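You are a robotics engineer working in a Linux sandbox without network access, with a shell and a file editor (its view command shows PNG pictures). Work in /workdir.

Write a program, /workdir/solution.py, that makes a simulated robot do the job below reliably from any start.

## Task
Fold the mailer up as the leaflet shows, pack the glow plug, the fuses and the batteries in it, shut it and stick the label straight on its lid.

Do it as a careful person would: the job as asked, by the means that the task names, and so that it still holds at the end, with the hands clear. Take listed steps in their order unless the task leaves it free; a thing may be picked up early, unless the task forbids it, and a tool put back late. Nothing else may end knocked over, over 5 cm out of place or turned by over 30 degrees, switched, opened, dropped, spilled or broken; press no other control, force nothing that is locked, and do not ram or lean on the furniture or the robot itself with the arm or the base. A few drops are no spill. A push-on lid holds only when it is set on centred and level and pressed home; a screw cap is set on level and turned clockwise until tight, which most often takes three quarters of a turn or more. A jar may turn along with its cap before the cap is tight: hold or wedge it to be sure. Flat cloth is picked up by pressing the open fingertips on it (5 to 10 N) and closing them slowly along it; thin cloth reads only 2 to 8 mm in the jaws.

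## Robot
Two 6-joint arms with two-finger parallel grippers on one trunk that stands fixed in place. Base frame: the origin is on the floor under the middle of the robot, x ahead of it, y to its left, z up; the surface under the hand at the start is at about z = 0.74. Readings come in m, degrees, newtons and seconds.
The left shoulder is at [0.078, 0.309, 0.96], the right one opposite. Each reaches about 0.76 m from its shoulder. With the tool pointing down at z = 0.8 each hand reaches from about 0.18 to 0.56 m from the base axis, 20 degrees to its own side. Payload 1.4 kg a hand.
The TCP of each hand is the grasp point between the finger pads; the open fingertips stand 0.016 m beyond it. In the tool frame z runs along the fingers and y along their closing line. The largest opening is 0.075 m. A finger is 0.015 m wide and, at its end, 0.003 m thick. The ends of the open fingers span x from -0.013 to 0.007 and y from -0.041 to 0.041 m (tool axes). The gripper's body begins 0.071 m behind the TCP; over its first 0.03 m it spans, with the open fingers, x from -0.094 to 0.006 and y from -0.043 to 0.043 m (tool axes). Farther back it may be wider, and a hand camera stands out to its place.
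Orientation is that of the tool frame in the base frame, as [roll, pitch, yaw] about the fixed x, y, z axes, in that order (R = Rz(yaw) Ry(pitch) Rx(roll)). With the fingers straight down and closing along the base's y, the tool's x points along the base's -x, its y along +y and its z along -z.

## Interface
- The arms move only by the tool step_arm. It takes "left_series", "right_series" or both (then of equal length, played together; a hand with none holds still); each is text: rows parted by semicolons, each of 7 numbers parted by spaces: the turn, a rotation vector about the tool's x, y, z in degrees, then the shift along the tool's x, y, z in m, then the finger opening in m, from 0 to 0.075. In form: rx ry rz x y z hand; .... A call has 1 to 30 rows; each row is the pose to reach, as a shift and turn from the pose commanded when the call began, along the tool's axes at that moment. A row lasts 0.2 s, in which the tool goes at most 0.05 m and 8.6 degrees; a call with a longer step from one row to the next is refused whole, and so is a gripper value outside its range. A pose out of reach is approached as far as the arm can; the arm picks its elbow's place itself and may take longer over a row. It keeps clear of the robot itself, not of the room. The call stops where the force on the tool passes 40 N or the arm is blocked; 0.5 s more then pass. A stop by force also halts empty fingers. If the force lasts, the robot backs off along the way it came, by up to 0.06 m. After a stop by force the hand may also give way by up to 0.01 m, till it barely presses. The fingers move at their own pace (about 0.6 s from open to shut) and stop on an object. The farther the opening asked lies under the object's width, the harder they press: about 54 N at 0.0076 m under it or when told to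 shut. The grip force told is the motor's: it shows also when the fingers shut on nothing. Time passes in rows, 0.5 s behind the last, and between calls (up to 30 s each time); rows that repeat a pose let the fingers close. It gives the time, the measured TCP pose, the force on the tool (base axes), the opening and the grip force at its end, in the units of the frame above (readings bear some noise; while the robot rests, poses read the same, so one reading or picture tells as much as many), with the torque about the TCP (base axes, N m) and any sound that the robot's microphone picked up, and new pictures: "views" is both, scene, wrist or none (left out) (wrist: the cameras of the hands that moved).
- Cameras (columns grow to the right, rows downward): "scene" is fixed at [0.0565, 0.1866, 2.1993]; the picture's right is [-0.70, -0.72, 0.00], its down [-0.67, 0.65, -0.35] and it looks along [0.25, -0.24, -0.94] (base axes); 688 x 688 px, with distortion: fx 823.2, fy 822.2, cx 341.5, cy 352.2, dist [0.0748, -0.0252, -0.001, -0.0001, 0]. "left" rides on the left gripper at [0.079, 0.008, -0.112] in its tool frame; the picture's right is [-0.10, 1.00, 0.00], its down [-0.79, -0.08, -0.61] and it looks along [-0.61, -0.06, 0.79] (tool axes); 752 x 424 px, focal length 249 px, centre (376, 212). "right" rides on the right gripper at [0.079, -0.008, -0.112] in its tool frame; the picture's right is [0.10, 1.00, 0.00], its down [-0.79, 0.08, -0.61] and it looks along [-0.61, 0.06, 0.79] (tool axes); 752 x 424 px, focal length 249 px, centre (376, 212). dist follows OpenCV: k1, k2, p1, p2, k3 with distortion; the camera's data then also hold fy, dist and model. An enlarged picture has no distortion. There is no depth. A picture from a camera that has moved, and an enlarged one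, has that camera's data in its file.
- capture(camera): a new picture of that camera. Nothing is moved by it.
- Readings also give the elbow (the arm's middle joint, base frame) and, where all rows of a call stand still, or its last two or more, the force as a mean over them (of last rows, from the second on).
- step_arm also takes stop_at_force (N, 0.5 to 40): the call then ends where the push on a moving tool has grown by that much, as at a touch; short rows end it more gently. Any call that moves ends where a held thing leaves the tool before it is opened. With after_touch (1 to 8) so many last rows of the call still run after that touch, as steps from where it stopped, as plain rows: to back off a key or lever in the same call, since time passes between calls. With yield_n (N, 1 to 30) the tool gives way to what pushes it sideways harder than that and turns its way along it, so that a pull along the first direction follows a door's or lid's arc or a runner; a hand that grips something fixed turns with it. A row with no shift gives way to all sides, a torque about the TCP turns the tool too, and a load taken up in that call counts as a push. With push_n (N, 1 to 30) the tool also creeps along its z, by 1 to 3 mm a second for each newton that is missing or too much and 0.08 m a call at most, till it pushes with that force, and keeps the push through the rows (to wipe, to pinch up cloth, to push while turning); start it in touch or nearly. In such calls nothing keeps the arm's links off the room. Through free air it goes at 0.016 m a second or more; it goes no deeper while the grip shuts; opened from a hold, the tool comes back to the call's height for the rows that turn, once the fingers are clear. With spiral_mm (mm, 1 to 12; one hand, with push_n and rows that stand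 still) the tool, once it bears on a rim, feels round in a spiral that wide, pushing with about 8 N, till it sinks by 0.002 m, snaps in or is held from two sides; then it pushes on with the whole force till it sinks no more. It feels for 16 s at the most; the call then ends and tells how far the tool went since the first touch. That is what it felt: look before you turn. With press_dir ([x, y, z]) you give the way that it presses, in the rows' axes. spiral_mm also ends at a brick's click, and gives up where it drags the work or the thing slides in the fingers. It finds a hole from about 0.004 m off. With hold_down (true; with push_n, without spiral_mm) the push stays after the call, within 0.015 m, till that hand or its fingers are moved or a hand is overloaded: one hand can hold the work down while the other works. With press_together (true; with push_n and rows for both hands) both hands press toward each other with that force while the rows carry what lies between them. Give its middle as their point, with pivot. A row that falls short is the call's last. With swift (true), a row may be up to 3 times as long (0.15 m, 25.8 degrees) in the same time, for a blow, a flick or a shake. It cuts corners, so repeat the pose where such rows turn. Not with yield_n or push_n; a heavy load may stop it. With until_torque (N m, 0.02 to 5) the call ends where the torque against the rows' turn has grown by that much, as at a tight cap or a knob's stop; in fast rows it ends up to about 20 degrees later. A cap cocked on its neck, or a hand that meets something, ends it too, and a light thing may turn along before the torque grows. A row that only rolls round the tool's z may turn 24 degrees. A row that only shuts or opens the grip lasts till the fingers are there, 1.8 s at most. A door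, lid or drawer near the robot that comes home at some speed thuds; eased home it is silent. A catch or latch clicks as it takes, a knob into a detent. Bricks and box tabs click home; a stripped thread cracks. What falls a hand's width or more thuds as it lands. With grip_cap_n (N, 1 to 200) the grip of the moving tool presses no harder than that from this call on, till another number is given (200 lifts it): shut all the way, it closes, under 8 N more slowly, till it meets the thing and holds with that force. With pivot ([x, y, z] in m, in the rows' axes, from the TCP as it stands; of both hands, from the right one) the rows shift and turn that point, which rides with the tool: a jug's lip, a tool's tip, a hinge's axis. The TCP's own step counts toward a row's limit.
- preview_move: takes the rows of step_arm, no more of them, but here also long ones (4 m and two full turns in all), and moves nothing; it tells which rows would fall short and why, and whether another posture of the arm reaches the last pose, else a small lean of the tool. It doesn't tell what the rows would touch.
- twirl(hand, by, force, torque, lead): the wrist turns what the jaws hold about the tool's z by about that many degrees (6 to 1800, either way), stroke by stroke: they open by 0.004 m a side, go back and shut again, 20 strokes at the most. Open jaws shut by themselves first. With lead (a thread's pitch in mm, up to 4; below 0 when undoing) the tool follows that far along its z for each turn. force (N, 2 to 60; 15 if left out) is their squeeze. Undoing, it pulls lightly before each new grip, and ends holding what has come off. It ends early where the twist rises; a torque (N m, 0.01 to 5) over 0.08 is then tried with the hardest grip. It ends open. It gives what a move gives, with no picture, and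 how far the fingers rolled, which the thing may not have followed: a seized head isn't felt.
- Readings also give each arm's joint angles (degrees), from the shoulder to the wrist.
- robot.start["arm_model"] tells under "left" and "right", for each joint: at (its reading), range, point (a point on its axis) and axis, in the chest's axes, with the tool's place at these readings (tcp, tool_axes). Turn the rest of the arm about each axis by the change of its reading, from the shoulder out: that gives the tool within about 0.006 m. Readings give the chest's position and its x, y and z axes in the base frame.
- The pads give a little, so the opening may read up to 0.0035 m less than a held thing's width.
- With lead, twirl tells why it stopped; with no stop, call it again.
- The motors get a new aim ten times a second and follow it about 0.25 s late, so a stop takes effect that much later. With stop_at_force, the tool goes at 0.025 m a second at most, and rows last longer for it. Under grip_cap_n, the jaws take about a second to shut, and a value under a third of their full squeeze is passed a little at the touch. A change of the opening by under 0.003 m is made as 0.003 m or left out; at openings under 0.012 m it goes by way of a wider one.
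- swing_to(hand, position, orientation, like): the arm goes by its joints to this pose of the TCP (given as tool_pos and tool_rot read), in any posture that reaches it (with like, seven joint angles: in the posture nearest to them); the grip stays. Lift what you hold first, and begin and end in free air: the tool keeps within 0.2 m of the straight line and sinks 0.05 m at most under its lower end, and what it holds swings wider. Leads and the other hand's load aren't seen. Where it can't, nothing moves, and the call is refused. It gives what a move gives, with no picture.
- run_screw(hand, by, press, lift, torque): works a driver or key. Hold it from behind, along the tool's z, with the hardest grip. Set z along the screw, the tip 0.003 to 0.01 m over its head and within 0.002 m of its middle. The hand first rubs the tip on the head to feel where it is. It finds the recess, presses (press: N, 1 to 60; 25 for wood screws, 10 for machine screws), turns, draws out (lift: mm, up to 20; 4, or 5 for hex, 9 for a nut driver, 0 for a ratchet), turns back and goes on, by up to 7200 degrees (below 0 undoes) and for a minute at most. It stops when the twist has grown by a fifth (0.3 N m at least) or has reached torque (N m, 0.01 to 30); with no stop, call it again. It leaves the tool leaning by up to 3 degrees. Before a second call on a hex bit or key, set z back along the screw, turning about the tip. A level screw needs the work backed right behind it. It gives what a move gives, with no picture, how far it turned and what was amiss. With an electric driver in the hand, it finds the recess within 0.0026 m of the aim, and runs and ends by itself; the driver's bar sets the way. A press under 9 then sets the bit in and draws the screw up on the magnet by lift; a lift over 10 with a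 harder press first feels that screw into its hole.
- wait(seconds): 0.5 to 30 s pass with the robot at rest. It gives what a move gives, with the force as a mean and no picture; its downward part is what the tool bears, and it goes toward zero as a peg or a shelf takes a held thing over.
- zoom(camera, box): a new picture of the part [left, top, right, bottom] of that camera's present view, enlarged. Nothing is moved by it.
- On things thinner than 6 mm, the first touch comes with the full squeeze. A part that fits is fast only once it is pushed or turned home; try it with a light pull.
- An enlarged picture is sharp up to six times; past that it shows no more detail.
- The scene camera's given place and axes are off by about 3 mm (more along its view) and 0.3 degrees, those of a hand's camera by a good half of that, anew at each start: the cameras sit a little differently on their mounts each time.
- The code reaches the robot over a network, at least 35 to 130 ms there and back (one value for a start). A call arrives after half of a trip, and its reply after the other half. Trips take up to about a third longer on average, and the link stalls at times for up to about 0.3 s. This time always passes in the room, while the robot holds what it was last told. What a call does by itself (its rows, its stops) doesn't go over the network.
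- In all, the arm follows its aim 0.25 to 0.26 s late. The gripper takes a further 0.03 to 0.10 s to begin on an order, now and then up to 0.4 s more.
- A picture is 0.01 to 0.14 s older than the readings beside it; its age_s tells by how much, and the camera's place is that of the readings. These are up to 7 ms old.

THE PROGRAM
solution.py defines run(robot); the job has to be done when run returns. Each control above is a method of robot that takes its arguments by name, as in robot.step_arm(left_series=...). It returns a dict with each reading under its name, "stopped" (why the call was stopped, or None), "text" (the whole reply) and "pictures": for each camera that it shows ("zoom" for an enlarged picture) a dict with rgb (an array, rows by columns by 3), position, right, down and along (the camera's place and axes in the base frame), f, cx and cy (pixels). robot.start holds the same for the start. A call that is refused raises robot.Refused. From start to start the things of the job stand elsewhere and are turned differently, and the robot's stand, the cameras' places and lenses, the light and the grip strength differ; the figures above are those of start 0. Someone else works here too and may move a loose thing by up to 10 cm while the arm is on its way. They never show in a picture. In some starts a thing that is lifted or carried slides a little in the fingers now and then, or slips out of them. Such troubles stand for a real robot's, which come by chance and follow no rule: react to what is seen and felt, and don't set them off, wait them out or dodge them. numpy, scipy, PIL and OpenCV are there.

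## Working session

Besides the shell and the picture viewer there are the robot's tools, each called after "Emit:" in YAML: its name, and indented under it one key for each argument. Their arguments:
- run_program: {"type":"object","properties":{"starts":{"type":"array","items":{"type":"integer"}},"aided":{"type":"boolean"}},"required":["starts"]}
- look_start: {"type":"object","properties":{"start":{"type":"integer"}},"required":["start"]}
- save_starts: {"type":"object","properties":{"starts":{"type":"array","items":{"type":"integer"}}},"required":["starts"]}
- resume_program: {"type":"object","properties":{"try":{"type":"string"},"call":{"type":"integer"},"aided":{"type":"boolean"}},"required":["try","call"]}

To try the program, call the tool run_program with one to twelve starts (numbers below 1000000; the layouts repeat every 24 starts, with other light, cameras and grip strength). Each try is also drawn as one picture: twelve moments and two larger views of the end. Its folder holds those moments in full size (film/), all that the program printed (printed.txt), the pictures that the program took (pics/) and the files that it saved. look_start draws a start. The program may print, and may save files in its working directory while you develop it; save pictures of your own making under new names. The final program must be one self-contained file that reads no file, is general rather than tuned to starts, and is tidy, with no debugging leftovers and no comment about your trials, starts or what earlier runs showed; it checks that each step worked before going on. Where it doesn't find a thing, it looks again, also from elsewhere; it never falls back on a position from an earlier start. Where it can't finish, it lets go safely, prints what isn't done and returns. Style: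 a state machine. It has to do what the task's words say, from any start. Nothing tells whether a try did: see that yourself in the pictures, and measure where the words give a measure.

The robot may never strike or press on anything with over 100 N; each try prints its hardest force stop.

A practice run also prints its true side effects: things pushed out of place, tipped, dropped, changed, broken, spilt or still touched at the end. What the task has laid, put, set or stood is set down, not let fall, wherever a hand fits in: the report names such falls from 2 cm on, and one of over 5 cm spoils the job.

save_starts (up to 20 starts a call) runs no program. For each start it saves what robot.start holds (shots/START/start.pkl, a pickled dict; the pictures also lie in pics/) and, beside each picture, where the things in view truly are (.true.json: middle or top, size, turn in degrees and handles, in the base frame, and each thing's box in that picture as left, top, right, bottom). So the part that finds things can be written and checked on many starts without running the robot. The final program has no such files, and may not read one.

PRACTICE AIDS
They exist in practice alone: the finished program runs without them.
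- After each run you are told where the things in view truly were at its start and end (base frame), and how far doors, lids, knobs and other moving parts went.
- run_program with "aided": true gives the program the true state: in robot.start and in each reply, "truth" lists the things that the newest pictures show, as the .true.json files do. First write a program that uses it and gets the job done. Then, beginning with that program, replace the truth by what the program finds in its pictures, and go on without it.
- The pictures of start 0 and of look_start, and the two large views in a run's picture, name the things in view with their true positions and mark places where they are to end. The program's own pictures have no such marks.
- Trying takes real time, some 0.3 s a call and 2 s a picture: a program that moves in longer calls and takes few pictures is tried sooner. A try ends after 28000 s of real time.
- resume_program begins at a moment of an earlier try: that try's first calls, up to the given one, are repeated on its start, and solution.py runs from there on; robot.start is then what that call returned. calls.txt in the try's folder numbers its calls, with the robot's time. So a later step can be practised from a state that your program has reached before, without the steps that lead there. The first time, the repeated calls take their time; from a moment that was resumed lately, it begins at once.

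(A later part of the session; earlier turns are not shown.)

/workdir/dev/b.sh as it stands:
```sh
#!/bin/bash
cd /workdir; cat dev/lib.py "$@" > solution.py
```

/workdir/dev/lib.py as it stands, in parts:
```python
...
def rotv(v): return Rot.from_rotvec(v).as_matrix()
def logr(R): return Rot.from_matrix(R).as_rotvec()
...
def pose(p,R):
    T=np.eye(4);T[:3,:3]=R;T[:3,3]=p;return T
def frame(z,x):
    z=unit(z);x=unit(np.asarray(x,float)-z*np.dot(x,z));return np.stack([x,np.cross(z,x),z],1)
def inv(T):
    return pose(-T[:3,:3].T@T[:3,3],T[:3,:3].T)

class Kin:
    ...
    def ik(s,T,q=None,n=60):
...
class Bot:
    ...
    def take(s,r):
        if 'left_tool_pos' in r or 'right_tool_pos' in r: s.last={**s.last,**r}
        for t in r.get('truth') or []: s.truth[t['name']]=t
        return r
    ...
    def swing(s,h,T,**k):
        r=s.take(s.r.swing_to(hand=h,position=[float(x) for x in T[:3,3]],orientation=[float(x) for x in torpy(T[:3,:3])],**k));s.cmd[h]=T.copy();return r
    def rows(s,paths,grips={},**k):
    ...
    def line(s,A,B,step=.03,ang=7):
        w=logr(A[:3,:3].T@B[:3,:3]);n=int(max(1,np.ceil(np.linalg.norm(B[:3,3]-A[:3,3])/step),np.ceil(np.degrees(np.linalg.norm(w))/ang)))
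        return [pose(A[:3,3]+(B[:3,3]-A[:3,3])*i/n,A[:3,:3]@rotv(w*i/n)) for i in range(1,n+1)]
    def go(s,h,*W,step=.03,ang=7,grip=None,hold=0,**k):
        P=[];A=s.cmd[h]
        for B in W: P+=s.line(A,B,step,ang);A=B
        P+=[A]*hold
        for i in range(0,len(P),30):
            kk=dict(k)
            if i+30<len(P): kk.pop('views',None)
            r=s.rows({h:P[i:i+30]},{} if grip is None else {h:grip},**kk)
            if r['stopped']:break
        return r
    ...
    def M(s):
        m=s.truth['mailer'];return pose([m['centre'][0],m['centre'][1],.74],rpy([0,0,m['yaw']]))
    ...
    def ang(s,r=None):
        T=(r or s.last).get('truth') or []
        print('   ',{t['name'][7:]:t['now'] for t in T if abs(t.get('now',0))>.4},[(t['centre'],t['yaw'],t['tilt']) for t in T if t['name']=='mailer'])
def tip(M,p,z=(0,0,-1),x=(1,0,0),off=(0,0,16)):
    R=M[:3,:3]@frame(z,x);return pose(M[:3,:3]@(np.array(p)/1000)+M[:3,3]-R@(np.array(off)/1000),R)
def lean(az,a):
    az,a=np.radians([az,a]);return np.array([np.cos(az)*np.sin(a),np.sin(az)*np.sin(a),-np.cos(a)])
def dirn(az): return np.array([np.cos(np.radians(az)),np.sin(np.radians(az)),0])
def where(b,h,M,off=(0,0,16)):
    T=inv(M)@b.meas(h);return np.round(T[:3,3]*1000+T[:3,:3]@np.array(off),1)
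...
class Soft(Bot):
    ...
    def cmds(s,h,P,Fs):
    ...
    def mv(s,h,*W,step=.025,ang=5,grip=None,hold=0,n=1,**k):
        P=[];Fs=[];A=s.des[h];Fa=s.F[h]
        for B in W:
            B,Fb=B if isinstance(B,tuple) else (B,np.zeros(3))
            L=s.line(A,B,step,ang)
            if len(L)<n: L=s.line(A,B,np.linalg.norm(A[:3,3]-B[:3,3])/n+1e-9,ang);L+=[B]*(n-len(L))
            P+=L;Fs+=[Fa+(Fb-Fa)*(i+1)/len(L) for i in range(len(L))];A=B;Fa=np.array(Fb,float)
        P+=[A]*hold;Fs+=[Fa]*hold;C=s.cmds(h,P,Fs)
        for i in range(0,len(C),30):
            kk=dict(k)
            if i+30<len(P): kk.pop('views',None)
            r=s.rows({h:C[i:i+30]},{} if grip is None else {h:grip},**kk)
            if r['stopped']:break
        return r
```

```bash
cd /workdir
cat > dev/e5.py <<'E'
def run(robot):
    import os
    v=int(os.getcwd().split('start')[-1])//24
    b=Soft(robot);M=b.M();f=lambda *v:M[:3,:3]@np.array(v,float)
    def rep(t,h='right'):
        print(t,where(b,h,M),np.round(M[:3,:3].T@b.last[h+'_contact_force'],1),end='');b.ang()
    L=lambda p:tip(M,p,lean(0,30),dirn(180));hp=[-50,0]
    R=lambda r,z,a=[3,8][v]:tip(M,[55,-56.6-r,z],rotv([np.radians(a),0,0])@lean(180,20),dirn(0),off=(1,0,16));r0=58;u=f(0,1,0);N=[12,8][v];get=lambda:-where(b,'right',M,(1,0,16))[1]-56.6
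    Z=np.array([0,0,1.])
    b.mv('right',R(r0+9,60),R(r0+9,10),grip=0)
    b.mv('left',L(hp+[40]),L(hp+[12]),grip=.06)
    b.mv('left',L(hp+[5]),(L(hp+[5]),-Z*18),n=2);rep('hold','left')
    b.mv('right',R(r0+9,2),(R(r0+9,2),-2*Z),n=2);rep('down')
    z=where(b,'right',M,(1,0,16))[2]
    b.mv('right',(R(r0+8,z),2*u-2*Z),(R(r0,z),3*u-2*Z),(R(r0,z),N*u-3*Z),step=.003,views='wrist');rep('push')
    r=get()
    for th in [3,8,16,26,36,46]:
        t=np.radians(th)
        b.mv('right',(R(r-r0*(1-np.cos(t)),z+r0*np.sin(t)),N*(u*np.cos(t)-Z*np.sin(t))*min(1,1.4-th/60)),step=.003);rep(th)
    b.mv('right',R(r0+15,z+r0*np.sin(t)));rep('off')
    b.mv('right',R(r0+8,4,15),R(r0-8,5,15),R(40,16,10),step=.01);rep('under')
    for rr,zz in [(25,22),(12,28),(0,30),(-12,32),(-22,32),(-32,28),(-38,20),(-40,12)]:
        b.mv('right',R(rr,zz,5),step=.01,hold=1);rep((rr,zz))
        b.mv('right',R(min(45,rr+50),max(zz-4,18),5),step=.015,hold=1);rep('   back')
    b.take(robot.wait(seconds=10));rep('wait')
    b.take(robot.capture(camera='right'))
E
dev/b.sh dev/e5.py
```

```text
(no output)
```

Emit:
run_program:
  starts: [5,29]
  aided: true

```text
start 5: the program crashed; ended at 13 s after 5 calls; force stops 0; side effects: order mailer is still touched; picture: runs/012_start5/film.png
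truly, at the start (base frame, m): mailer middle [0.384, -0.03, 0.741], turned -87.0 degrees; glow plug middle [0.316, 0.297, 0.749], turned -17.0 degrees; mailer inside top [0.388, -0.03, 0.743], turned -87.0 degrees; fuses middle [0.569, 0.198, 0.748], turned -48.0 degrees; batteries middle [0.426, 0.321, 0.748], turned -30.0 degrees; label middle [0.497, -0.377, 0.815], turned -55.0 degrees; mailer front wall middle [0.298, -0.035, 0.741], turned to 0.0 degrees (shut 90.0, open 0.0); mailer right front ear middle [0.306, -0.149, 0.741], turned to -0.0 degrees (shut 90.0, open 0.0); mailer left inner wall middle [0.373, 0.156, 0.741], turned to 0.0 degrees (shut 90.0, open 0.0); mailer right outer wall middle [0.391, -0.152, 0.741], turned to -0.0 degrees (shut 90.0, open 0.0); mailer left wall top middle [0.375, 0.125, 0.741], turned to 0.0 degrees (shut 90.0, open 0.0); mailer right wall top middle [0.392, -0.185, 0.741], turned to 0.0 degrees (shut 90.0, open 0.0); mailer left outer wall middle [0.377, 0.092, 0.741], turned to -0.0 degrees (shut 90.0, open 0.0); mailer right inner wall middle [0.394, -0.216, 0.741], turned to 0.0 degrees (shut 90.0, open 0.0); mailer back wall middle [0.469, -0.025, 0.741], turned to -0.0 degrees (shut 90.0, open 0.0); mailer right back ear middle [0.474, -0.14, 0.741], turned to 0.0 degrees (shut 90.0, open 0.0)
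truly, at the end (base frame, m): mailer middle [0.384, -0.03, 0.741], turned -87.0 degrees; glow plug middle [0.316, 0.297, 0.749], turned -17.0 degrees; mailer inside top [0.388, -0.03, 0.743], turned -87.0 degrees; fuses middle [0.569, 0.198, 0.748], turned -48.0 degrees; batteries middle [0.426, 0.321, 0.748], turned -30.0 degrees; label middle [0.497, -0.377, 0.815], turned -55.0 degrees; mailer left outer wall middle [0.377, 0.092, 0.741], turned to 0.0 degrees (shut 90.0, open 0.0); mailer right front ear middle [0.306, -0.149, 0.742], turned to -0.0 degrees (shut 90.0, open 0.0); mailer front wall middle [0.298, -0.035, 0.741], turned to 0.0 degrees (shut 90.0, open 0.0); mailer left wall top middle [0.375, 0.125, 0.741], turned to 0.0 degrees (shut 90.0, open 0.0); mailer left back ear middle [0.461, 0.089, 0.741], turned to 0.0 degrees (shut 90.0, open 0.0); mailer left front ear middle [0.293, 0.08, 0.741], turned to 0.0 degrees (shut 90.0, open 0.0); mailer back wall middle [0.469, -0.025, 0.742], turned to -0.0 degrees (shut 90.0, open 0.0); mailer left inner wall middle [0.373, 0.156, 0.742], turned to 0.0 degrees (shut 90.0, open 0.0); mailer right outer wall middle [0.391, -0.152, 0.742], turned to -0.0 degrees (shut 90.0, open 0.0); mailer right wall top middle [0.392, -0.185, 0.742], turned to -0.0 degrees (shut 90.0, open 0.0)
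truly, parts that move: mailer front wall turns from 90 (shut) to 0 (open) degrees: 0 at the start, 0 to 0 on the way, 0 at the end; mailer right front ear turns from 90 (shut) to 0 (open) degrees: -0 at the start, -0 to -0 on the way, -0 at the end; mailer left inner wall turns from 90 (shut) to 0 (open) degrees: 0 at the start, 0 to 0 on the way, 0 at the end; mailer right outer wall turns from 90 (shut) to 0 (open) degrees: -0 at the start, -0 to -0 on the way, -0 at the end; mailer left wall top turns from 90 (shut) to 0 (open) degrees: 0 at the start, 0 to 0 on the way, 0 at the end; mailer right wall top turns from 90 (shut) to 0 (open) degrees: 0 at the start, 0 to 0 on the way, -0 at the end; mailer left outer wall turns from 90 (shut) to 0 (open) degrees: -0 at the start, -0 to -0 on the way, 0 at the end; mailer right inner wall turns from 90 (shut) to 0 (open) degrees: 0 at the start, 0 to 0 on the way, 0 at the end
hold [-52.   -3.    5.2] [-2.8  1.6 23.1]    {} [([0.384, -0.03, 0.741], -87.0, 0)]
down [  56.1 -126.2    2.3] [1.3 0.1 8.4]    {} [([0.384, -0.03, 0.741], -87.0, 0)]
Traceback (most recent call last):
  File "solution.py", line 140, in run
    b.mv('right',(R(r0+8,z),2*u-2*Z),(R(r0,z),3*u-2*Z),(R(r0,z),N*u-3*Z),step=.003,views='wrist');rep('push')
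    ~~~~^^^^^^^^^^^^^^^^^^^^^^^^^^^^^^^^^^^^^^^^^^^^^^^^^^^^^^^^^^^^^^^^^^^^^^^^^^^^^^^^^^^^^^^^^
  File "solution.py", line 123, in mv
    r=s.rows({h:C[i:i+30]},{} if grip is None else {h:grip},**kk)
  File "solution.py", line 60, in rows
    r=s.take(s.r.step_arm(**a,**k))
             ~~~~~~~~~~~~^^^^^^^^^
Refused: row 5 steps farther than a row can; nothing moved

start 29: the program ran to its end; ended at 64 s after 31 calls; force stops 0; side effects: order mailer is still touched; picture: runs/012_start29/film.png
truly, at the start (base frame, m): mailer middle [0.384, -0.03, 0.741], turned -87.0 degrees; glow plug middle [0.316, 0.297, 0.749], turned -17.0 degrees; mailer inside top [0.388, -0.03, 0.743], turned -87.0 degrees; fuses middle [0.569, 0.198, 0.748], turned -48.0 degrees; batteries middle [0.426, 0.321, 0.748], turned -30.0 degrees; label middle [0.497, -0.377, 0.815], turned -55.0 degrees; mailer left inner wall middle [0.373, 0.156, 0.741], turned to 0.0 degrees (shut 90.0, open 0.0); mailer left wall top middle [0.375, 0.125, 0.741], turned to 0.0 degrees (shut 90.0, open 0.0); mailer left outer wall middle [0.377, 0.092, 0.741], turned to -0.0 degrees (shut 90.0, open 0.0); mailer front wall middle [0.298, -0.035, 0.741], turned to 0.0 degrees (shut 90.0, open 0.0); mailer left back ear middle [0.461, 0.089, 0.741], turned to 0.0 degrees (shut 90.0, open 0.0); mailer left front ear middle [0.293, 0.08, 0.741], turned to -0.0 degrees (shut 90.0, open 0.0); mailer right front ear middle [0.306, -0.149, 0.741], turned to -0.0 degrees (shut 90.0, open 0.0); mailer right outer wall middle [0.391, -0.152, 0.741], turned to -0.0 degrees (shut 90.0, open 0.0); mailer left lid wing middle [0.548, 0.083, 0.741], turned to 0.0 degrees (shut 90.0,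 open 0.0); mailer right wall top middle [0.392, -0.185, 0.741], turned to 0.0 degrees (shut 90.0, open 0.0)
truly, at the end (base frame, m): mailer middle [0.386, -0.03, 0.741], turned -86.0 degrees; glow plug middle [0.316, 0.297, 0.749], turned -17.0 degrees; mailer inside top [0.39, -0.029, 0.743], turned -86.0 degrees; fuses middle [0.569, 0.198, 0.748], turned -48.0 degrees; batteries middle [0.426, 0.321, 0.748], turned -30.0 degrees; label middle [0.497, -0.377, 0.815], turned -55.0 degrees; mailer right front ear middle [0.311, -0.151, 0.742], turned to 0.0 degrees (shut 90.0, open 0.0); mailer left outer wall middle [0.376, 0.092, 0.742], turned to 0.0 degrees (shut 90.0, open 0.0); mailer front wall middle [0.301, -0.036, 0.742], turned to 0.0 degrees (shut 90.0, open 0.0); mailer left wall top middle [0.374, 0.125, 0.742], turned to -0.0 degrees (shut 90.0, open 0.0); mailer right outer wall middle [0.395, -0.152, 0.742], turned to 0.0 degrees (shut 90.0, open 0.0); mailer left front ear middle [0.293, 0.078, 0.742], turned to 0.0 degrees (shut 90.0, open 0.0); mailer left back ear middle [0.461, 0.091, 0.742], turned to 0.0 degrees (shut 90.0, open 0.0); mailer back wall middle [0.471, -0.023, 0.742], turned to 0.0 degrees (shut 90.0, open 0.0); mailer right wall top middle [0.398, -0.184, 0.742], turned to -0.0 degrees (shut 90.0, open 0.0); mailer left inner wall middle [0.372, 0.156, 0.742], turned to -0.0 degrees (shut 90.0, open 0.0)
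truly, parts that move: mailer left inner wall turns from 90 (shut) to 0 (open) degrees: 0 at the start, 0 to 0 on the way, -0 at the end; mailer left wall top turns from 90 (shut) to 0 (open) degrees: 0 at the start, 0 to 0 on the way, -0 at the end; mailer left outer wall turns from 90 (shut) to 0 (open) degrees: -0 at the start, -0 to -0 on the way, 0 at the end; mailer front wall turns from 90 (shut) to 0 (open) degrees: 0 at the start, 0 to 0 on the way, 0 at the end; mailer left back ear turns from 90 (shut) to 0 (open) degrees: 0 at the start, 0 to 0 on the way, 0 at the end; mailer left front ear turns from 90 (shut) to 0 (open) degrees: -0 at the start, -0 to -0 on the way, 0 at the end; mailer right front ear turns from 90 (shut) to 0 (open) degrees: -0 at the start, -0 to -0 on the way, 0 at the end; mailer right outer wall turns from 90 (shut) to 0 (open) degrees: -0 at the start, -0 to -0 on the way, 0 at the end
hold [-54.1  -5.7   4.8] [-2.4  0.7 25. ]    {} [([0.384, -0.03, 0.741], -87.0, 0)]
down [  57.4 -126.     2.3] [-0.4 -2.2  8.2]    {} [([0.384, -0.03, 0.741], -87.0, 0)]
push [  57.7 -112.8    3.8] [ 1.4 -7.2  2.9]    {} [([0.385, -0.03, 0.741], -86.0, 0)]
3 [ 44.8 -79.8  21. ] [-0.7  0.  -1.8]    {} [([0.386, -0.03, 0.741], -86.0, 0)]
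8 [ 36.4 -64.8  31.5] [-1.2 -0.3 -2.9]    {} [([0.386, -0.03, 0.741], -86.0, 0)]
16 [ 40.9 -67.   36.7] [-0.4 -0.3 -3. ]    {} [([0.386, -0.03, 0.741], -86.0, 0)]
26 [ 44.9 -70.5  40.8] [-1.  -0.6 -2.1]    {} [([0.386, -0.03, 0.741], -86.0, 0)]
36 [ 50.9 -77.4  42.3] [-0.5 -0.5 -2.3]    {} [([0.386, -0.03, 0.741], -86.0, 0)]
46 [ 54.2 -81.2  45.1] [-1.2 -0.8 -2.8]    {} [([0.386, -0.03, 0.741], -86.0, 0)]
off [  55.8 -129.    44. ] [-0.6  2.6 -0.5]    {} [([0.386, -0.03, 0.741], -86.0, 0)]
under [ 51.5 -92.2  18.9] [ 1.1 -3.   0.6]    {} [([0.386, -0.03, 0.741], -86.0, 0)]
(25, 22) [ 52.3 -79.8  23.2] [ 0.4 -2.1  1. ]    {} [([0.386, -0.03, 0.741], -86.0, 0)]
   back [  55.5 -103.4   18.1] [-1.2  3.1 -0.6]    {} [([0.386, -0.03, 0.741], -86.0, 0)]
(12, 28) [ 53.3 -66.9  29.4] [ 0.  -3.   0.5]    {} [([0.386, -0.03, 0.741], -86.0, 0)]
   back [  55.5 -104.    24.1] [-0.8  3.4 -1.7]    {} [([0.386, -0.03, 0.741], -86.0, 0)]
(0, 30) [ 54.4 -55.2  30.8] [ 1.  -2.7  0.5]    {} [([0.386, -0.03, 0.741], -86.0, 0)]
   back [  56.7 -103.3   24.9] [-0.2  3.2 -1.2]    {} [([0.386, -0.03, 0.741], -86.0, 0)]
(-12, 32) [ 54.2 -43.9  32.4] [ 1.6 -2.4  1.1]    {} [([0.386, -0.03, 0.741], -86.0, 0)]
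   back [ 55.4 -96.4  26.7] [-1.2  2.5 -1.2]    {} [([0.386, -0.03, 0.741], -86.0, 0)]
(-22, 32) [ 53.5 -35.1  33.1] [ 0.9 -3.5  0.7]    {} [([0.386, -0.03, 0.741], -86.0, 0)]
   back [ 55.3 -85.8  26.8] [-0.7  3.2 -2.2]    {} [([0.386, -0.03, 0.741], -86.0, 0)]
(-32, 28) [ 54.8 -27.6  28. ] [ 0.9 -3.7  0.6]    {} [([0.386, -0.03, 0.741], -86.0, 0)]
   back [ 55.5 -76.7  22.5] [-1.2  2.9 -1.2]    {} [([0.386, -0.03, 0.741], -86.0, 0)]
(-38, 20) [ 55.5 -70.5  23.9] [  7.6 -15.9  11.7]    {} [([0.386, -0.03, 0.741], -86.0, 0)]
   back [ 56.3 -70.8  17.3] [-0.9  2.7  0. ]    {} [([0.386, -0.03, 0.741], -86.0, 0)]
(-40, 12) [ 56.2 -71.   19.2] [  9.1 -18.1  16.8]    {} [([0.386, -0.03, 0.741], -86.0, 0)]
   back [ 55.6 -68.9  17.2] [-0.8  3.5 -1.1]    {} [([0.386, -0.03, 0.741], -86.0, 0)]
wait [ 55.1 -68.3  17.5] [-0.4  2.3 -1.2]    {} [([0.386, -0.03, 0.741], -86.0, 0)]
```

```bash
cd /workdir; python3 - <<'E'
s=open('dev/lib.py').read()
s=s.replace("C=s.cmds(h,P,Fs)\n","C0=s.cmds(h,P,Fs);C=[];A=s.cmd[h]\n        for B in C0: C+=s.line(A,B,.045,8);A=B\n")
s=s.replace("if i+30<len(P): kk.pop('views',None)\n            r=s.rows({h:C","if i+30<len(C): kk.pop('views',None)\n            r=s.rows({h:C")
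s+='''
def variant():
    import os
    return int(os.getcwd().split('start')[-1].split('_')[0])//24
'''
open('dev/lib.py','w').write(s)
E
cat > dev/e5.py <<'E'
def run(robot):
    v=variant()
    b=Soft(robot);M=b.M();f=lambda *v:M[:3,:3]@np.array(v,float)
    def rep(t,h='right'):
        T=b.last['truth'];print(t,where(b,h,M),np.round(M[:3,:3].T@b.last[h+'_contact_force'],1),[x['now'] for n in names for x in T if x['name']=='mailer '+n])
    L=lambda p:tip(M,p,lean(0,35),dirn(180));hp=[-65,0];Z=np.array([0,0,1.])
    if v==0:
        R=lambda r,z,a=0:tip(M,[93+r,0,z],lean(180,a),dirn(-90));r0=121.5;u=f(-1,0,0);N=8;get=lambda:where(b,'right',M)[0]-93;names=['right outer wall','right wall top','right inner wall'];ths=[5,12,20]
    else:
        R=lambda r,z,a=[0,0,0,-4][v]:tip(M,[60,-56.6-r,z],lean(90,a),dirn(0));r0=58;u=f(0,1,0);N=[0,12,7,10][v];get=lambda:-where(b,'right',M)[1]-56.6;names=['front wall'];ths=[4,8,16,26,36]
    b.mv('right',R(r0+9,60),R(r0+9,10),grip=0)
    b.mv('left',L(hp+[40]),L(hp+[12]),grip=.06 if v else 0)
    b.mv('left',L(hp+[5]),(L(hp+[5]),-Z*18),n=2)
    b.mv('right',R(r0+9,1),(R(r0+9,1),-2*Z),n=2);rep('down')
    z=where(b,'right',M)[2]
    b.mv('right',(R(r0+8,z),2*u-2*Z),(R(r0,z),3*u-2*Z),(R(r0,z),N*u-4*Z),step=.003,views='wrist');rep('push')
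    r=get()
    for th in ths:
        t=np.radians(th)
        b.mv('right',(R(r-r0*(1-np.cos(t)),z+r0*np.sin(t)),N*(u*np.cos(t)-Z*np.sin(t))),step=.003);rep(th)
    b.mv('right',R(r0+15,z+r0*np.sin(t)));rep('off')
    b.mv('right',R(r0+8,3,20),R(r0-10,4,20),R(r0-25,20,20),step=.01);rep('under')
    for rr,zz in ([(25,22),(12,28),(0,30),(-12,32),(-22,32),(-32,28)] if v else [(60,30),(30,35),(10,40),(-5,40),(-20,40),(-32,30),(-40,20)]):
        b.mv('right',R(rr,zz,15),step=.012,hold=1);rep((rr,zz))
        b.mv('right',R(min(r0-15,rr+60),max(zz-12,12),15),step=.02,hold=1);rep('   back')
    b.take(robot.wait(seconds=6));rep('wait')
    b.take(robot.capture(camera='right'))
E
dev/b.sh dev/e5.py
```

```text
(no output)
```

Emit:
run_program:
  starts: [5,29,53,77]
  aided: true

```text
start 5: the program ran to its end; ended at 53 s after 26 calls; force stops 0; side effects: order mailer is still touched; picture: runs/013_start5/film.png
truly, at the start (base frame, m): mailer middle [0.384, -0.03, 0.741], turned -87.0 degrees; glow plug middle [0.316, 0.297, 0.749], turned -17.0 degrees; mailer inside top [0.388, -0.03, 0.743], turned -87.0 degrees; fuses middle [0.569, 0.198, 0.748], turned -48.0 degrees; batteries middle [0.426, 0.321, 0.748], turned -30.0 degrees; label middle [0.497, -0.377, 0.815], turned -55.0 degrees; mailer front wall middle [0.298, -0.035, 0.741], turned to 0.0 degrees (shut 90.0, open 0.0); mailer right front ear middle [0.306, -0.149, 0.741], turned to -0.0 degrees (shut 90.0, open 0.0); mailer left inner wall middle [0.373, 0.156, 0.741], turned to 0.0 degrees (shut 90.0, open 0.0); mailer right outer wall middle [0.391, -0.152, 0.741], turned to -0.0 degrees (shut 90.0, open 0.0); mailer left wall top middle [0.375, 0.125, 0.741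], turned to 0.0 degrees (shut 90.0, open 0.0); mailer right wall top middle [0.392, -0.185, 0.741], turned to 0.0 degrees (shut 90.0, open 0.0); mailer left outer wall middle [0.377, 0.092, 0.741], turned to -0.0 degrees (shut 90.0, open 0.0); mailer right inner wall middle [0.394, -0.216, 0.741], turned to 0.0 degrees (shut 90.0, open 0.0); mailer back wall middle [0.469, -0.025, 0.741], turned to -0.0 degrees (shut 90.0, open 0.0); mailer right back ear middle [0.474, -0.14, 0.741], turned to 0.0 degrees (shut 90.0, open 0.0)
truly, at the end (base frame, m): mailer middle [0.384, -0.03, 0.741], turned -87.0 degrees; glow plug middle [0.316, 0.297, 0.749], turned -17.0 degrees; mailer inside top [0.388, -0.03, 0.743], turned -87.0 degrees; fuses middle [0.569, 0.198, 0.748], turned -48.0 degrees; batteries middle [0.426, 0.321, 0.748], turned -30.0 degrees; label middle [0.497, -0.377, 0.815], turned -55.0 degrees; mailer right outer wall middle [0.391, -0.153, 0.741], turned to -0.0 degrees (shut 90.0, open 0.0); mailer right wall top middle [0.393, -0.185, 0.742], turned to 0.7 degrees (shut 90.0, open 0.0); mailer left outer wall middle [0.377, 0.092, 0.742], turned to 0.0 degrees (shut 90.0, open 0.0); mailer right inner wall middle [0.394, -0.217, 0.742], turned to -0.8 degrees (shut 90.0, open 0.0); mailer left wall top middle [0.375, 0.124, 0.742], turned to -0.0 degrees (shut 90.0, open 0.0); mailer right front ear middle [0.306, -0.15, 0.742], turned to -0.0 degrees (shut 90.0, open 0.0); mailer right back ear middle [0.474, -0.14, 0.742], turned to -0.0 degrees (shut 90.0, open 0.0); mailer left front ear middle [0.293, 0.079, 0.741], turned to 0.0 degrees (shut 90.0, open 0.0); mailer left back ear middle [0.461, 0.089, 0.741], turned to 0.0 degrees (shut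 90.0, open 0.0); mailer left inner wall middle [0.373, 0.156, 0.742], turned to -0.0 degrees (shut 90.0, open 0.0)
truly, parts that move: mailer front wall turns from 90 (shut) to 0 (open) degrees: 0 at the start, 0 to 0 on the way, 0 at the end; mailer right front ear turns from 90 (shut) to 0 (open) degrees: -0 at the start, -0 to -0 on the way, -0 at the end; mailer left inner wall turns from 90 (shut) to 0 (open) degrees: 0 at the start, 0 to 0 on the way, -0 at the end; mailer right outer wall turns from 90 (shut) to 0 (open) degrees: -0 at the start, -0 to 3 on the way, -0 at the end; mailer left wall top turns from 90 (shut) to 0 (open) degrees: 0 at the start, 0 to 0 on the way, -0 at the end; mailer right wall top turns from 90 (shut) to 0 (open) degrees: 0 at the start, 0 to 16.1 on the way, 0.7 at the end; mailer left outer wall turns from 90 (shut) to 0 (open) degrees: -0 at the start, -0 to -0 on the way, 0 at the end; mailer right inner wall turns from 90 (shut) to 0 (open) degrees: 0 at the start, -0.8 to 14.7 on the way, -0.8 at the end
down [223.3  -2.6  -1. ] [-0.6  0.4  3.4] [0.0, -0.0, -0.0]
push [212.   -2.2  -1.1] [ 8.3 -3.6  4.1] [-0.0, -0.0, -0.0]
5 [211.   -1.5   7.7] [ 8.4  0.3 -1.6] [0.1, 3.5, 3.6]
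12 [208.   -1.6  21.2] [ 8.3  0.1 -1.7] [0.6, 9.9, 9.7]
20 [202.1  -1.6  36.8] [ 7.2 -0.2 -0.5] [3.0, 16.1, 14.7]
off [225.9  -2.   38.2] [-0.3  4.2 -0.9] [0.0, 0.7, -0.8]
under [188.5  -1.   19.3] [ 1.  -0.4 -1.7] [0.0, 0.7, -0.8]
(60, 30) [152.2  -1.1  28.7] [ 1.1  0.5 -3. ] [0.0, 0.7, -0.8]
   back [199.3   2.3  19.1] [-0.4 -0.1  1.2] [0.0, 0.7, -0.8]
(30, 35) [122.7  -3.3  32.8] [ 0.4  0.5 -2.2] [0.0, 0.7, -0.8]
   back [183.9   0.2  22.4] [-1.1  0.1  1.3] [0.0, 0.7, -0.8]
(10, 40) [103.3  -0.2  39.2] [ 1.  -2.2 -0.1] [0.0, 0.7, -0.8]
   back [164.3  -1.5  26.2] [-0.3  0.6  1.1] [0.0, 0.7, -0.8]
(-5, 40) [87.1 -0.4 41.6] [ 1.5 -3.5  1.1] [0.0, 0.7, -0.8]
   back [148.2   0.7  28.4] [0.4 0.4 1. ] [0.0, 0.7, -0.8]
(-20, 40) [71.6 -0.3 42.4] [ 1.6 -3.9 -0.3] [-0.0, 0.7]
   back [133.4  -1.3  25.1] [-0.4  2.9 -1.3] [-0.0, 0.7, -0.8]
(-32, 30) [60.  -1.3 32.2] [ 1.8 -3.8  0.9] [-0.0, 0.7]
   back [121.8  -3.3  16. ] [-1.7  3.5 -1.2] [-0.0, 0.7, -0.8]
(-40, 20) [51.3 -0.2 22.5] [ 1.2 -4.3  0.8] [-0.0, 0.7]
   back [113.   -1.7   9.6] [-1.1  3.5 -2.1] [-0.0, 0.7, -0.8]
wait [113.2  -1.6   9.8] [-1.1  3.5 -1.5] [-0.0, 0.7, -0.8]

start 29: the program ran to its end; ended at 53 s after 26 calls; force stops 0; side effects: none; picture: runs/013_start29/film.png
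truly, at the start (base frame, m): mailer middle [0.384, -0.03, 0.741], turned -87.0 degrees; glow plug middle [0.316, 0.297, 0.749], turned -17.0 degrees; mailer inside top [0.388, -0.03, 0.743], turned -87.0 degrees; fuses middle [0.569, 0.198, 0.748], turned -48.0 degrees; batteries middle [0.426, 0.321, 0.748], turned -30.0 degrees; label middle [0.497, -0.377, 0.815], turned -55.0 degrees; mailer left inner wall middle [0.373, 0.156, 0.741], turned to 0.0 degrees (shut 90.0, open 0.0); mailer left wall top middle [0.375, 0.125, 0.741], turned to 0.0 degrees (shut 90.0, open 0.0); mailer left outer wall middle [0.377, 0.092, 0.741], turned to -0.0 degrees (shut 90.0, open 0.0); mailer front wall middle [0.298, -0.035, 0.741], turned to 0.0 degrees (shut 90.0, open 0.0); mailer left back ear middle [0.461, 0.089, 0.741], turned to 0.0 degrees (shut 90.0, open 0.0); mailer left front ear middle [0.293, 0.08, 0.741], turned to -0.0 degrees (shut 90.0, open 0.0); mailer right front ear middle [0.306, -0.149, 0.741], turned to -0.0 degrees (shut 90.0, open 0.0); mailer right outer wall middle [0.391, -0.152, 0.741], turned to -0.0 degrees (shut 90.0, open 0.0); mailer left lid wing middle [0.548, 0.083, 0.741], turned to 0.0 degrees (shut 90.0, open 0.0); mailer right wall top middle [0.392, -0.185, 0.741], turned to 0.0 degrees (shut 90.0, open 0.0)
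truly, at the end (base frame, m): mailer middle [0.408, -0.026, 0.742], turned -84.0 degrees; glow plug middle [0.316, 0.297, 0.749], turned -17.0 degrees; mailer inside top [0.412, -0.025, 0.743], turned -84.0 degrees; fuses middle [0.569, 0.198, 0.748], turned -48.0 degrees; batteries middle [0.426, 0.321, 0.748], turned -30.0 degrees; label middle [0.497, -0.377, 0.815], turned -55.0 degrees; mailer left front ear middle [0.313, 0.08, 0.742], turned to 0.0 degrees (shut 90.0, open 0.0); mailer right front ear middle [0.336, -0.148, 0.742], turned to 0.0 degrees (shut 90.0, open 0.0); mailer front wall middle [0.323, -0.034, 0.742], turned to -0.0 degrees (shut 90.0, open 0.0); mailer left wall top middle [0.393, 0.128, 0.742], turned to 0.0 degrees (shut 90.0, open 0.0); mailer left outer wall middle [0.396, 0.096, 0.742], turned to 0.0 degrees (shut 90.0, open 0.0); mailer left inner wall middle [0.39, 0.16, 0.742], turned to 0.0 degrees (shut 90.0, open 0.0); mailer right outer wall middle [0.42, -0.148, 0.742], turned to -0.0 degrees (shut 90.0, open 0.0); mailer right wall top middle [0.424, -0.18, 0.742], turned to 0.0 degrees (shut 90.0, open 0.0); mailer left back ear middle [0.48, 0.097, 0.742], turned to 0.0 degrees (shut 90.0, open 0.0); mailer right inner wall middle [0.427, -0.212, 0.742], turned to 0.0 degrees (shut 90.0, open 0.0)
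truly, parts that move: mailer left inner wall turns from 90 (shut) to 0 (open) degrees: 0 at the start, 0 to 0 on the way, 0 at the end; mailer left wall top turns from 90 (shut) to 0 (open) degrees: 0 at the start, 0 to 0 on the way, 0 at the end; mailer left outer wall turns from 90 (shut) to 0 (open) degrees: -0 at the start, -0 to -0 on the way, 0 at the end; mailer front wall turns from 90 (shut) to 0 (open) degrees: 0 at the start, 0 to 0 on the way, -0 at the end; mailer left back ear turns from 90 (shut) to 0 (open) degrees: 0 at the start, 0 to 0 on the way, 0 at the end; mailer left front ear turns from 90 (shut) to 0 (open) degrees: -0 at the start, -0 to -0 on the way, 0 at the end; mailer right front ear turns from 90 (shut) to 0 (open) degrees: -0 at the start, -0 to -0 on the way, 0 at the end; mailer right outer wall turns from 90 (shut) to 0 (open) degrees: -0 at the start, -0 to -0 on the way, -0 at the end
down [  60.8 -126.6    0.7] [-0.2 -0.3  6.4] [0.0]
push [ 37.5 -55.6  12.1] [ 0.9 -3.  -0.3] [-0.0]
4 [37.7 18.  28.2] [ 2.6 -2.9  0.7] [-0.0]
8 [38.4 17.4 28.9] [ 0.3 -0.5 -1.3] [-0.0]
16 [41.8 13.3 29.3] [ 0.2  0.1 -2.3] [-0.0]
26 [44.6 10.  33.9] [-0.9 -1.  -2.3] [-0.0]
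36 [46.7  7.1 36.6] [ 0.4 -0.5 -2.6] [-0.0]
off [  58.1 -127.2   33.4] [-1.2  0.6 -1.4] [-0.0]
under [ 55.2 -90.1  19.5] [-0.5  0.2 -2.2] [-0.0]
(25, 22) [ 59.8 -81.4  22.3] [ 1.1 -2.7  0.5] [-0.0]
   back [  61.5 -101.5   11.1] [-0.2  0.   3.1] [-0.0]
(12, 28) [ 58.3 -68.2  28.7] [ 2.  -2.9  0.7] [-0.0]
   back [  61.6 -102.1   16.7] [-1.9  2.  -2.1] [-0.0]
(0, 30) [ 58.7 -57.   31.2] [ 2.  -2.3  1.6] [-0.0]
   back [  61.9 -101.8   17.6] [-1.7  2.4 -1.1] [-0.0]
(-12, 32) [ 59.2 -44.   32.7] [ 2.1 -2.4  1.4] [-0.0]
   back [  62.1 -101.1   18.6] [-2.1  2.5 -2.2] [-0.0]
(-22, 32) [ 60.1 -33.8  32.6] [ 2.1 -3.5  0.7] [-0.0]
   back [ 61.3 -96.8  18. ] [-2.5  2.5 -2.1] [-0.0]
(-32, 28) [ 59.6 -23.   28.5] [ 2.8 -3.5  0. ] [-0.0]
   back [ 62.1 -86.7  14.5] [-1.9  2.5 -1.7] [-0.0]
wait [ 61.4 -86.7  14.9] [-1.7  2.1 -1.3] [-0.0]

start 53: the program ran to its end; ended at 42 s after 26 calls; force stops 0; side effects: none; picture: runs/013_start53/film.png
truly, at the start (base frame, m): mailer middle [0.384, -0.03, 0.741], turned -87.0 degrees; glow plug middle [0.316, 0.297, 0.749], turned -17.0 degrees; mailer inside top [0.388, -0.03, 0.743], turned -87.0 degrees; fuses middle [0.569, 0.198, 0.748], turned -48.0 degrees; batteries middle [0.426, 0.321, 0.748], turned -30.0 degrees; label middle [0.498, -0.377, 0.815], turned -55.0 degrees; mailer right front ear middle [0.306, -0.149, 0.741], turned to -0.0 degrees (shut 90.0, open 0.0); mailer left front ear middle [0.293, 0.08, 0.741], turned to -0.0 degrees (shut 90.0, open 0.0); mailer left inner wall middle [0.373, 0.156, 0.741], turned to 0.0 degrees (shut 90.0, open 0.0); mailer left wall top middle [0.375, 0.125, 0.741], turned to 0.0 degrees (shut 90.0, open 0.0); mailer front wall middle [0.298,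 -0.035, 0.741], turned to 0.0 degrees (shut 90.0, open 0.0); mailer left outer wall middle [0.376, 0.092, 0.741], turned to -0.0 degrees (shut 90.0, open 0.0); mailer right outer wall middle [0.391, -0.152, 0.741], turned to -0.0 degrees (shut 90.0, open 0.0); mailer right wall top middle [0.392, -0.185, 0.741], turned to 0.0 degrees (shut 90.0, open 0.0); mailer right inner wall middle [0.394, -0.216, 0.741], turned to 0.0 degrees (shut 90.0, open 0.0); mailer left back ear middle [0.461, 0.09, 0.741], turned to 0.0 degrees (shut 90.0, open 0.0)
truly, at the end (base frame, m): mailer middle [0.384, -0.03, 0.741], turned -87.0 degrees; glow plug middle [0.316, 0.297, 0.749], turned -17.0 degrees; mailer inside top [0.388, -0.03, 0.743], turned -87.0 degrees; fuses middle [0.569, 0.198, 0.748], turned -48.0 degrees; batteries middle [0.426, 0.321, 0.748], turned -30.0 degrees; label middle [0.498, -0.377, 0.815], turned -55.0 degrees; mailer left front ear middle [0.293, 0.08, 0.741], turned to -0.0 degrees (shut 90.0, open 0.0); mailer left outer wall middle [0.376, 0.092, 0.741], turned to -0.0 degrees (shut 90.0, open 0.0); mailer left wall top middle [0.375, 0.125, 0.741], turned to 0.0 degrees (shut 90.0, open 0.0); mailer right front ear middle [0.306, -0.149, 0.741], turned to -0.0 degrees (shut 90.0, open 0.0); mailer left inner wall middle [0.373, 0.156, 0.741], turned to 0.0 degrees (shut 90.0, open 0.0); mailer front wall middle [0.298, -0.035, 0.741], turned to 0.0 degrees (shut 90.0, open 0.0); mailer left back ear middle [0.461, 0.09, 0.741], turned to 0.0 degrees (shut 90.0, open 0.0); mailer right outer wall middle [0.391, -0.152, 0.741], turned to -0.0 degrees (shut 90.0, open 0.0); mailer right wall top middle [0.392, -0.185, 0.741], turned to 0.0 degrees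 (shut 90.0, open 0.0); mailer back wall middle [0.469, -0.025, 0.741], turned to -0.0 degrees (shut 90.0, open 0.0)
truly, parts that move: mailer right front ear turns from 90 (shut) to 0 (open) degrees: -0 at the start, -0 to -0 on the way, -0 at the end; mailer left front ear turns from 90 (shut) to 0 (open) degrees: -0 at the start, -0 to -0 on the way, -0 at the end; mailer left inner wall turns from 90 (shut) to 0 (open) degrees: 0 at the start, 0 to 0 on the way, 0 at the end; mailer left wall top turns from 90 (shut) to 0 (open) degrees: 0 at the start, 0 to 0 on the way, 0 at the end; mailer front wall turns from 90 (shut) to 0 (open) degrees: 0 at the start, 0 to 0 on the way, 0 at the end; mailer left outer wall turns from 90 (shut) to 0 (open) degrees: -0 at the start, -0 to -0 on the way, -0 at the end; mailer right outer wall turns from 90 (shut) to 0 (open) degrees: -0 at the start, -0 to -0 on the way, -0 at the end; mailer right wall top turns from 90 (shut) to 0 (open) degrees: 0 at the start, 0 to 0 on the way, 0 at the end
down [  63.7 -124.4   10.4] [-0.2 -0.1  1.2] [0.0]
push [  63.8 -124.4   10.4] [ 0.1 -0.   1.2] [0.0]
4 [  62.3 -138.5   14.4] [-1.4  1.9 -1.4] [0.0]
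8 [  61.9 -135.4   17.7] [-0.3 -0.3 -1.5] [0.0]
16 [  62.  -133.7   23.9] [-0.3 -0.8 -1.5] [0.0]
26 [  63.4 -131.2   31.2] [-0.9 -0.7 -1.7] [0.0]
36 [  65.5 -129.5   36.7] [ 0.2 -0.2 -2.2] [0.0]
off [  73.4 -172.1   40.8] [-1.  2. -1.] [0.0]
under [  76.7 -180.9   29.6] [-3.1  2.5 -1.7] [0.0]
(25, 22) [  78.7 -177.3   26.3] [ 2.5 -2.6  1.7] [0.0]
   back [  77.6 -180.6   26.1] [0.5 1.4 0.6] [0.0]
(12, 28) [  76.  -145.3   30.1] [ 1.3 -3.7  1.3] [0.0]
   back [  78.6 -177.1   30.9] [-1.5  2.4 -1.8] [0.0]
(0, 30) [  76.1 -145.3   27.4] [ 1.6 -2.3  1.2] [0.0]
   back [  78.5 -187.7   34.8] [-1.8  2.2 -1.7] [0.0]
(-12, 32) [  76.4 -145.6   27. ] [ 1.6 -3.1  0. ] [0.0]
   back [  79.5 -197.4   37.9] [-2.2  2.8 -2. ] [0.0]
(-22, 32) [  77.8 -145.5   24.3] [ 1.6 -2.4  0.5] [0.0]
   back [  79.9 -195.7   36. ] [-1.9  3.1 -1.6] [0.0]
(-32, 28) [  78.1 -146.2   19.6] [ 1.8 -2.9  0.7] [0.0]
   back [  79.4 -192.2   32. ] [-1.5  2.1 -1.1] [0.0]
wait [  78.9 -192.5   31.9] [-1.6  2.4 -1.1] [0.0]

start 77: the program ran to its end; ended at 52 s after 26 calls; force stops 0; side effects: none; picture: runs/013_start77/film.png
truly, at the start (base frame, m): mailer middle [0.384, -0.03, 0.741], turned -87.0 degrees; glow plug middle [0.316, 0.297, 0.749], turned -17.0 degrees; mailer inside top [0.388, -0.03, 0.743], turned -87.0 degrees; fuses middle [0.569, 0.198, 0.748], turned -48.0 degrees; batteries middle [0.426, 0.321, 0.748], turned -30.0 degrees; label middle [0.497, -0.377, 0.815], turned -55.0 degrees; label feeder middle [0.531, -0.354, 0.777], turned -55.0 degrees; mailer right inner wall middle [0.394, -0.216, 0.741], turned to 0.0 degrees (shut 90.0, open 0.0); mailer right wall top middle [0.392, -0.185, 0.741], turned to 0.0 degrees (shut 90.0, open 0.0);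 mailer right front ear middle [0.306, -0.149, 0.741], turned to -0.0 degrees (shut 90.0, open 0.0); mailer right outer wall middle [0.391, -0.152, 0.741], turned to -0.0 degrees (shut 90.0, open 0.0); mailer left inner wall middle [0.373, 0.156, 0.741], turned to 0.0 degrees (shut 90.0, open 0.0); mailer right back ear middle [0.474, -0.14, 0.741], turned to 0.0 degrees (shut 90.0, open 0.0)
truly, at the end (base frame, m): mailer middle [0.428, -0.017, 0.742], turned -84.0 degrees; glow plug middle [0.316, 0.297, 0.749], turned -17.0 degrees; mailer inside top [0.432, -0.016, 0.743], turned -84.0 degrees; fuses middle [0.569, 0.198, 0.748], turned -48.0 degrees; batteries middle [0.426, 0.321, 0.748], turned -30.0 degrees; label middle [0.497, -0.377, 0.815], turned -55.0 degrees; mailer left front ear middle [0.332, 0.089, 0.742], turned to 0.0 degrees (shut 90.0, open 0.0); mailer right front ear middle [0.357, -0.14, 0.742], turned to 0.0 degrees (shut 90.0, open 0.0); mailer front wall middle [0.343, -0.026, 0.742], turned to -0.0 degrees (shut 90.0, open 0.0); mailer left wall top middle [0.412, 0.137, 0.742], turned to 0.0 degrees (shut 90.0, open 0.0); mailer left inner wall middle [0.408, 0.169, 0.742], turned to 0.0 degrees (shut 90.0, open 0.0); mailer left outer wall middle [0.415, 0.105, 0.742], turned to -0.0 degrees (shut 90.0, open 0.0); mailer right outer wall middle [0.441, -0.138, 0.742], turned to -0.0 degrees (shut 90.0, open 0.0); mailer right wall top middle [0.445, -0.171, 0.742], turned to 0.0 degrees (shut 90.0, open 0.0); mailer right inner wall middle [0.448, -0.202, 0.742], turned to 0.0 degrees (shut 90.0, open 0.0); mailer left back ear middle [0.5, 0.107, 0.742], turned to 0.0 degrees (shut 90.0, open 0.0)
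truly, parts that move: mailer right inner wall turns from 90 (shut) to 0 (open) degrees: 0 at the start, 0 to 0 on the way, 0 at the end; mailer right wall top turns from 90 (shut) to 0 (open) degrees: 0 at the start, 0 to 0 on the way, 0 at the end; mailer right front ear turns from 90 (shut) to 0 (open) degrees: -0 at the start, -0 to -0 on the way, 0 at the end; mailer right outer wall turns from 90 (shut) to 0 (open) degrees: -0 at the start, -0 to -0 on the way, -0 at the end; mailer left inner wall turns from 90 (shut) to 0 (open) degrees: 0 at the start, 0 to 0 on the way, 0 at the end; mailer right back ear turns from 90 (shut) to 0 (open) degrees: 0 at the start, 0 to 0 on the way, 0 at the end; mailer front wall turns from 90 (shut) to 0 (open) degrees: 0 at the start, 0 to 0 on the way, -0 at the end; mailer left front ear turns from 90 (shut) to 0 (open) degrees: -0 at the start, -0 to -0 on the way, 0 at the end
down [  60.8 -125.4    0.5] [-0.1  0.3  6.7] [0.0]
push [ 46.5 -69.2   3.9] [ 0.2 -3.1 -0.3] [-0.0]
4 [42.7 -5.1 20. ] [ 2.4 -2.7  1.1] [-0.0]
8 [43.4 -5.1 21.2] [-0.1  1.1 -1.8] [-0.0]
16 [46.5 -8.7 23.9] [-0.6 -1.1 -1.9] [-0.0]
26 [49.8 -9.6 28.6] [-0.2  0.  -2.3] [-0.0]
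36 [ 51.8 -11.4  32.6] [-1.1  0.6 -2. ] [-0.0]
off [  59.1 -129.3   34.3] [-1.1  0.6 -1.6] [-0.0]
under [ 56.2 -89.7  19.2] [-0.4 -0.5 -1.9] [-0.0]
(25, 22) [ 60.3 -81.3  22.6] [ 1.5 -2.7  1.4] [-0.0]
   back [  63.  -101.    10.8] [0.4 0.6 1.9] [-0.0]
(12, 28) [ 58.8 -67.5  27.3] [ 2.7 -2.9  0.5] [-0.0]
   back [  62.2 -101.7   14.9] [-1.7  2.1 -1.6] [-0.0]
(0, 30) [ 60.7 -56.1  30.1] [ 2.2 -3.   0.6] [-0.0]
   back [  62.2 -101.8   15.6] [-1.1  2.3 -0.9] [-0.0]
(-12, 32) [ 59.5 -44.9  31.6] [ 1.7 -1.5  1.3] [-0.0]
   back [  62.  -102.6   17.7] [-0.7  2.2 -1.8] [-0.0]
(-22, 32) [ 60.5 -35.1  32.7] [ 2.2 -2.9  1. ] [-0.0]
   back [ 61.3 -96.9  19.3] [-2.1  3.  -2.3] [-0.0]
(-32, 28) [ 60.6 -24.9  28.2] [ 1.6 -2.7  1.2] [-0.0]
   back [ 61.7 -86.9  13.3] [-2.5  2.7 -1.4] [-0.0]
wait [ 61.4 -86.8  13.8] [-1.7  2.2 -1.8] [-0.0]
```

```bash
cd /workdir
cat > dev/e6.py <<'E'
import pickle
def run(robot):
    b=Soft(robot);rng=np.random.default_rng(variant());log=[]
    home={'left':pose([.3,.3,.95],frame([0,0,-1],dirn(180))),'right':pose([.3,-.3,.95],frame([0,0,-1],dirn(180)))}
    for h in home: b.swing(h,home[h])
    def ser(h,P,g):
        I=inv(b.cmd[h]);return '; '.join(' '.join('%.5f'%x for x in np.r_[np.degrees(logr((I@T)[:3,:3])),(I@T)[:3,3],g]) for T in P)
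    def ok(h,T): return b.K[h].ik(T,b.K[h].ik(home[h])[0])[1]<1e-3
    t0=time.time()
    while len(log)<70 and time.time()-t0<200:
        def ori(s): return frame(lean(-s*rng.uniform(30,130),rng.uniform(0,50)),dirn(s*rng.uniform(30,240)))
        RL,RR=ori(1),ori(-1);g=rng.choice([0,0,.075],2)
        if len(log)%4<3:
            A=pose([rng.uniform(.33,.42),0.04,rng.uniform(.76,.8)],RL);x=A[0,3]+rng.uniform(-.08,.08);z=rng.uniform(.76,.85)
            P=[pose([x,-.19+.008*i,z],RR) for i in range(29)]
        else:
            A=home['left'];y=rng.uniform(-.2,.1);z=rng.uniform(.74,.85);RR=frame(lean(rng.uniform(-30,130),rng.uniform(0,50)),dirn(-rng.uniform(30,240)))
            P=[pose([.36-.008*i,y,z],RR) for i in range(29)]
        if not(ok('left',A) and ok('right',P[0]) and ok('right',P[-1])): continue
        try: r=robot.preview_move(left_series=ser('left',[A]*30,g[0]),right_series=ser('right',[P[0]]+P,g[1]))
        except robot.Refused as e: print(e);continue
        log.append((A,[P[0]]+P,g,r['text']))
    pickle.dump((log,robot.start['arm_model'],robot.start['chest position']),open('log.pkl','wb'))
    for l in log[:5]: print(l[3][:400])
E
dev/b.sh dev/e6.py; python3 - <<'E'
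import os
for gl in ['osmesa','egl']:
    print(gl,os.system(f"MUJOCO_GL={gl} python3 -c \"import mujoco;m=mujoco.MjModel.from_xml_string('<mujoco/>');r=mujoco.Renderer(m,64,64);r.update_scene(mujoco.MjData(m));print(mujoco.__version__,r.render().shape)\" 2>&1 | tail -1"))
E
which gcc cc g++ clang
```

```text
AttributeError: 'NoneType' object has no attribute 'glGetError'
AttributeError: 'NoneType' object has no attribute 'eglQueryString'
osmesa 0
egl 0which: no gcc in (/usr/local/sbin:/usr/local/bin:/usr/sbin:/usr/bin:/sbin:/bin)
which: no cc in (/usr/local/sbin:/usr/local/bin:/usr/sbin:/usr/bin:/sbin:/bin)
which: no g++ in (/usr/local/sbin:/usr/local/bin:/usr/sbin:/usr/bin:/sbin:/bin)
which: no clang in (/usr/local/sbin:/usr/local/bin:/usr/sbin:/usr/bin:/sbin:/bin)
```

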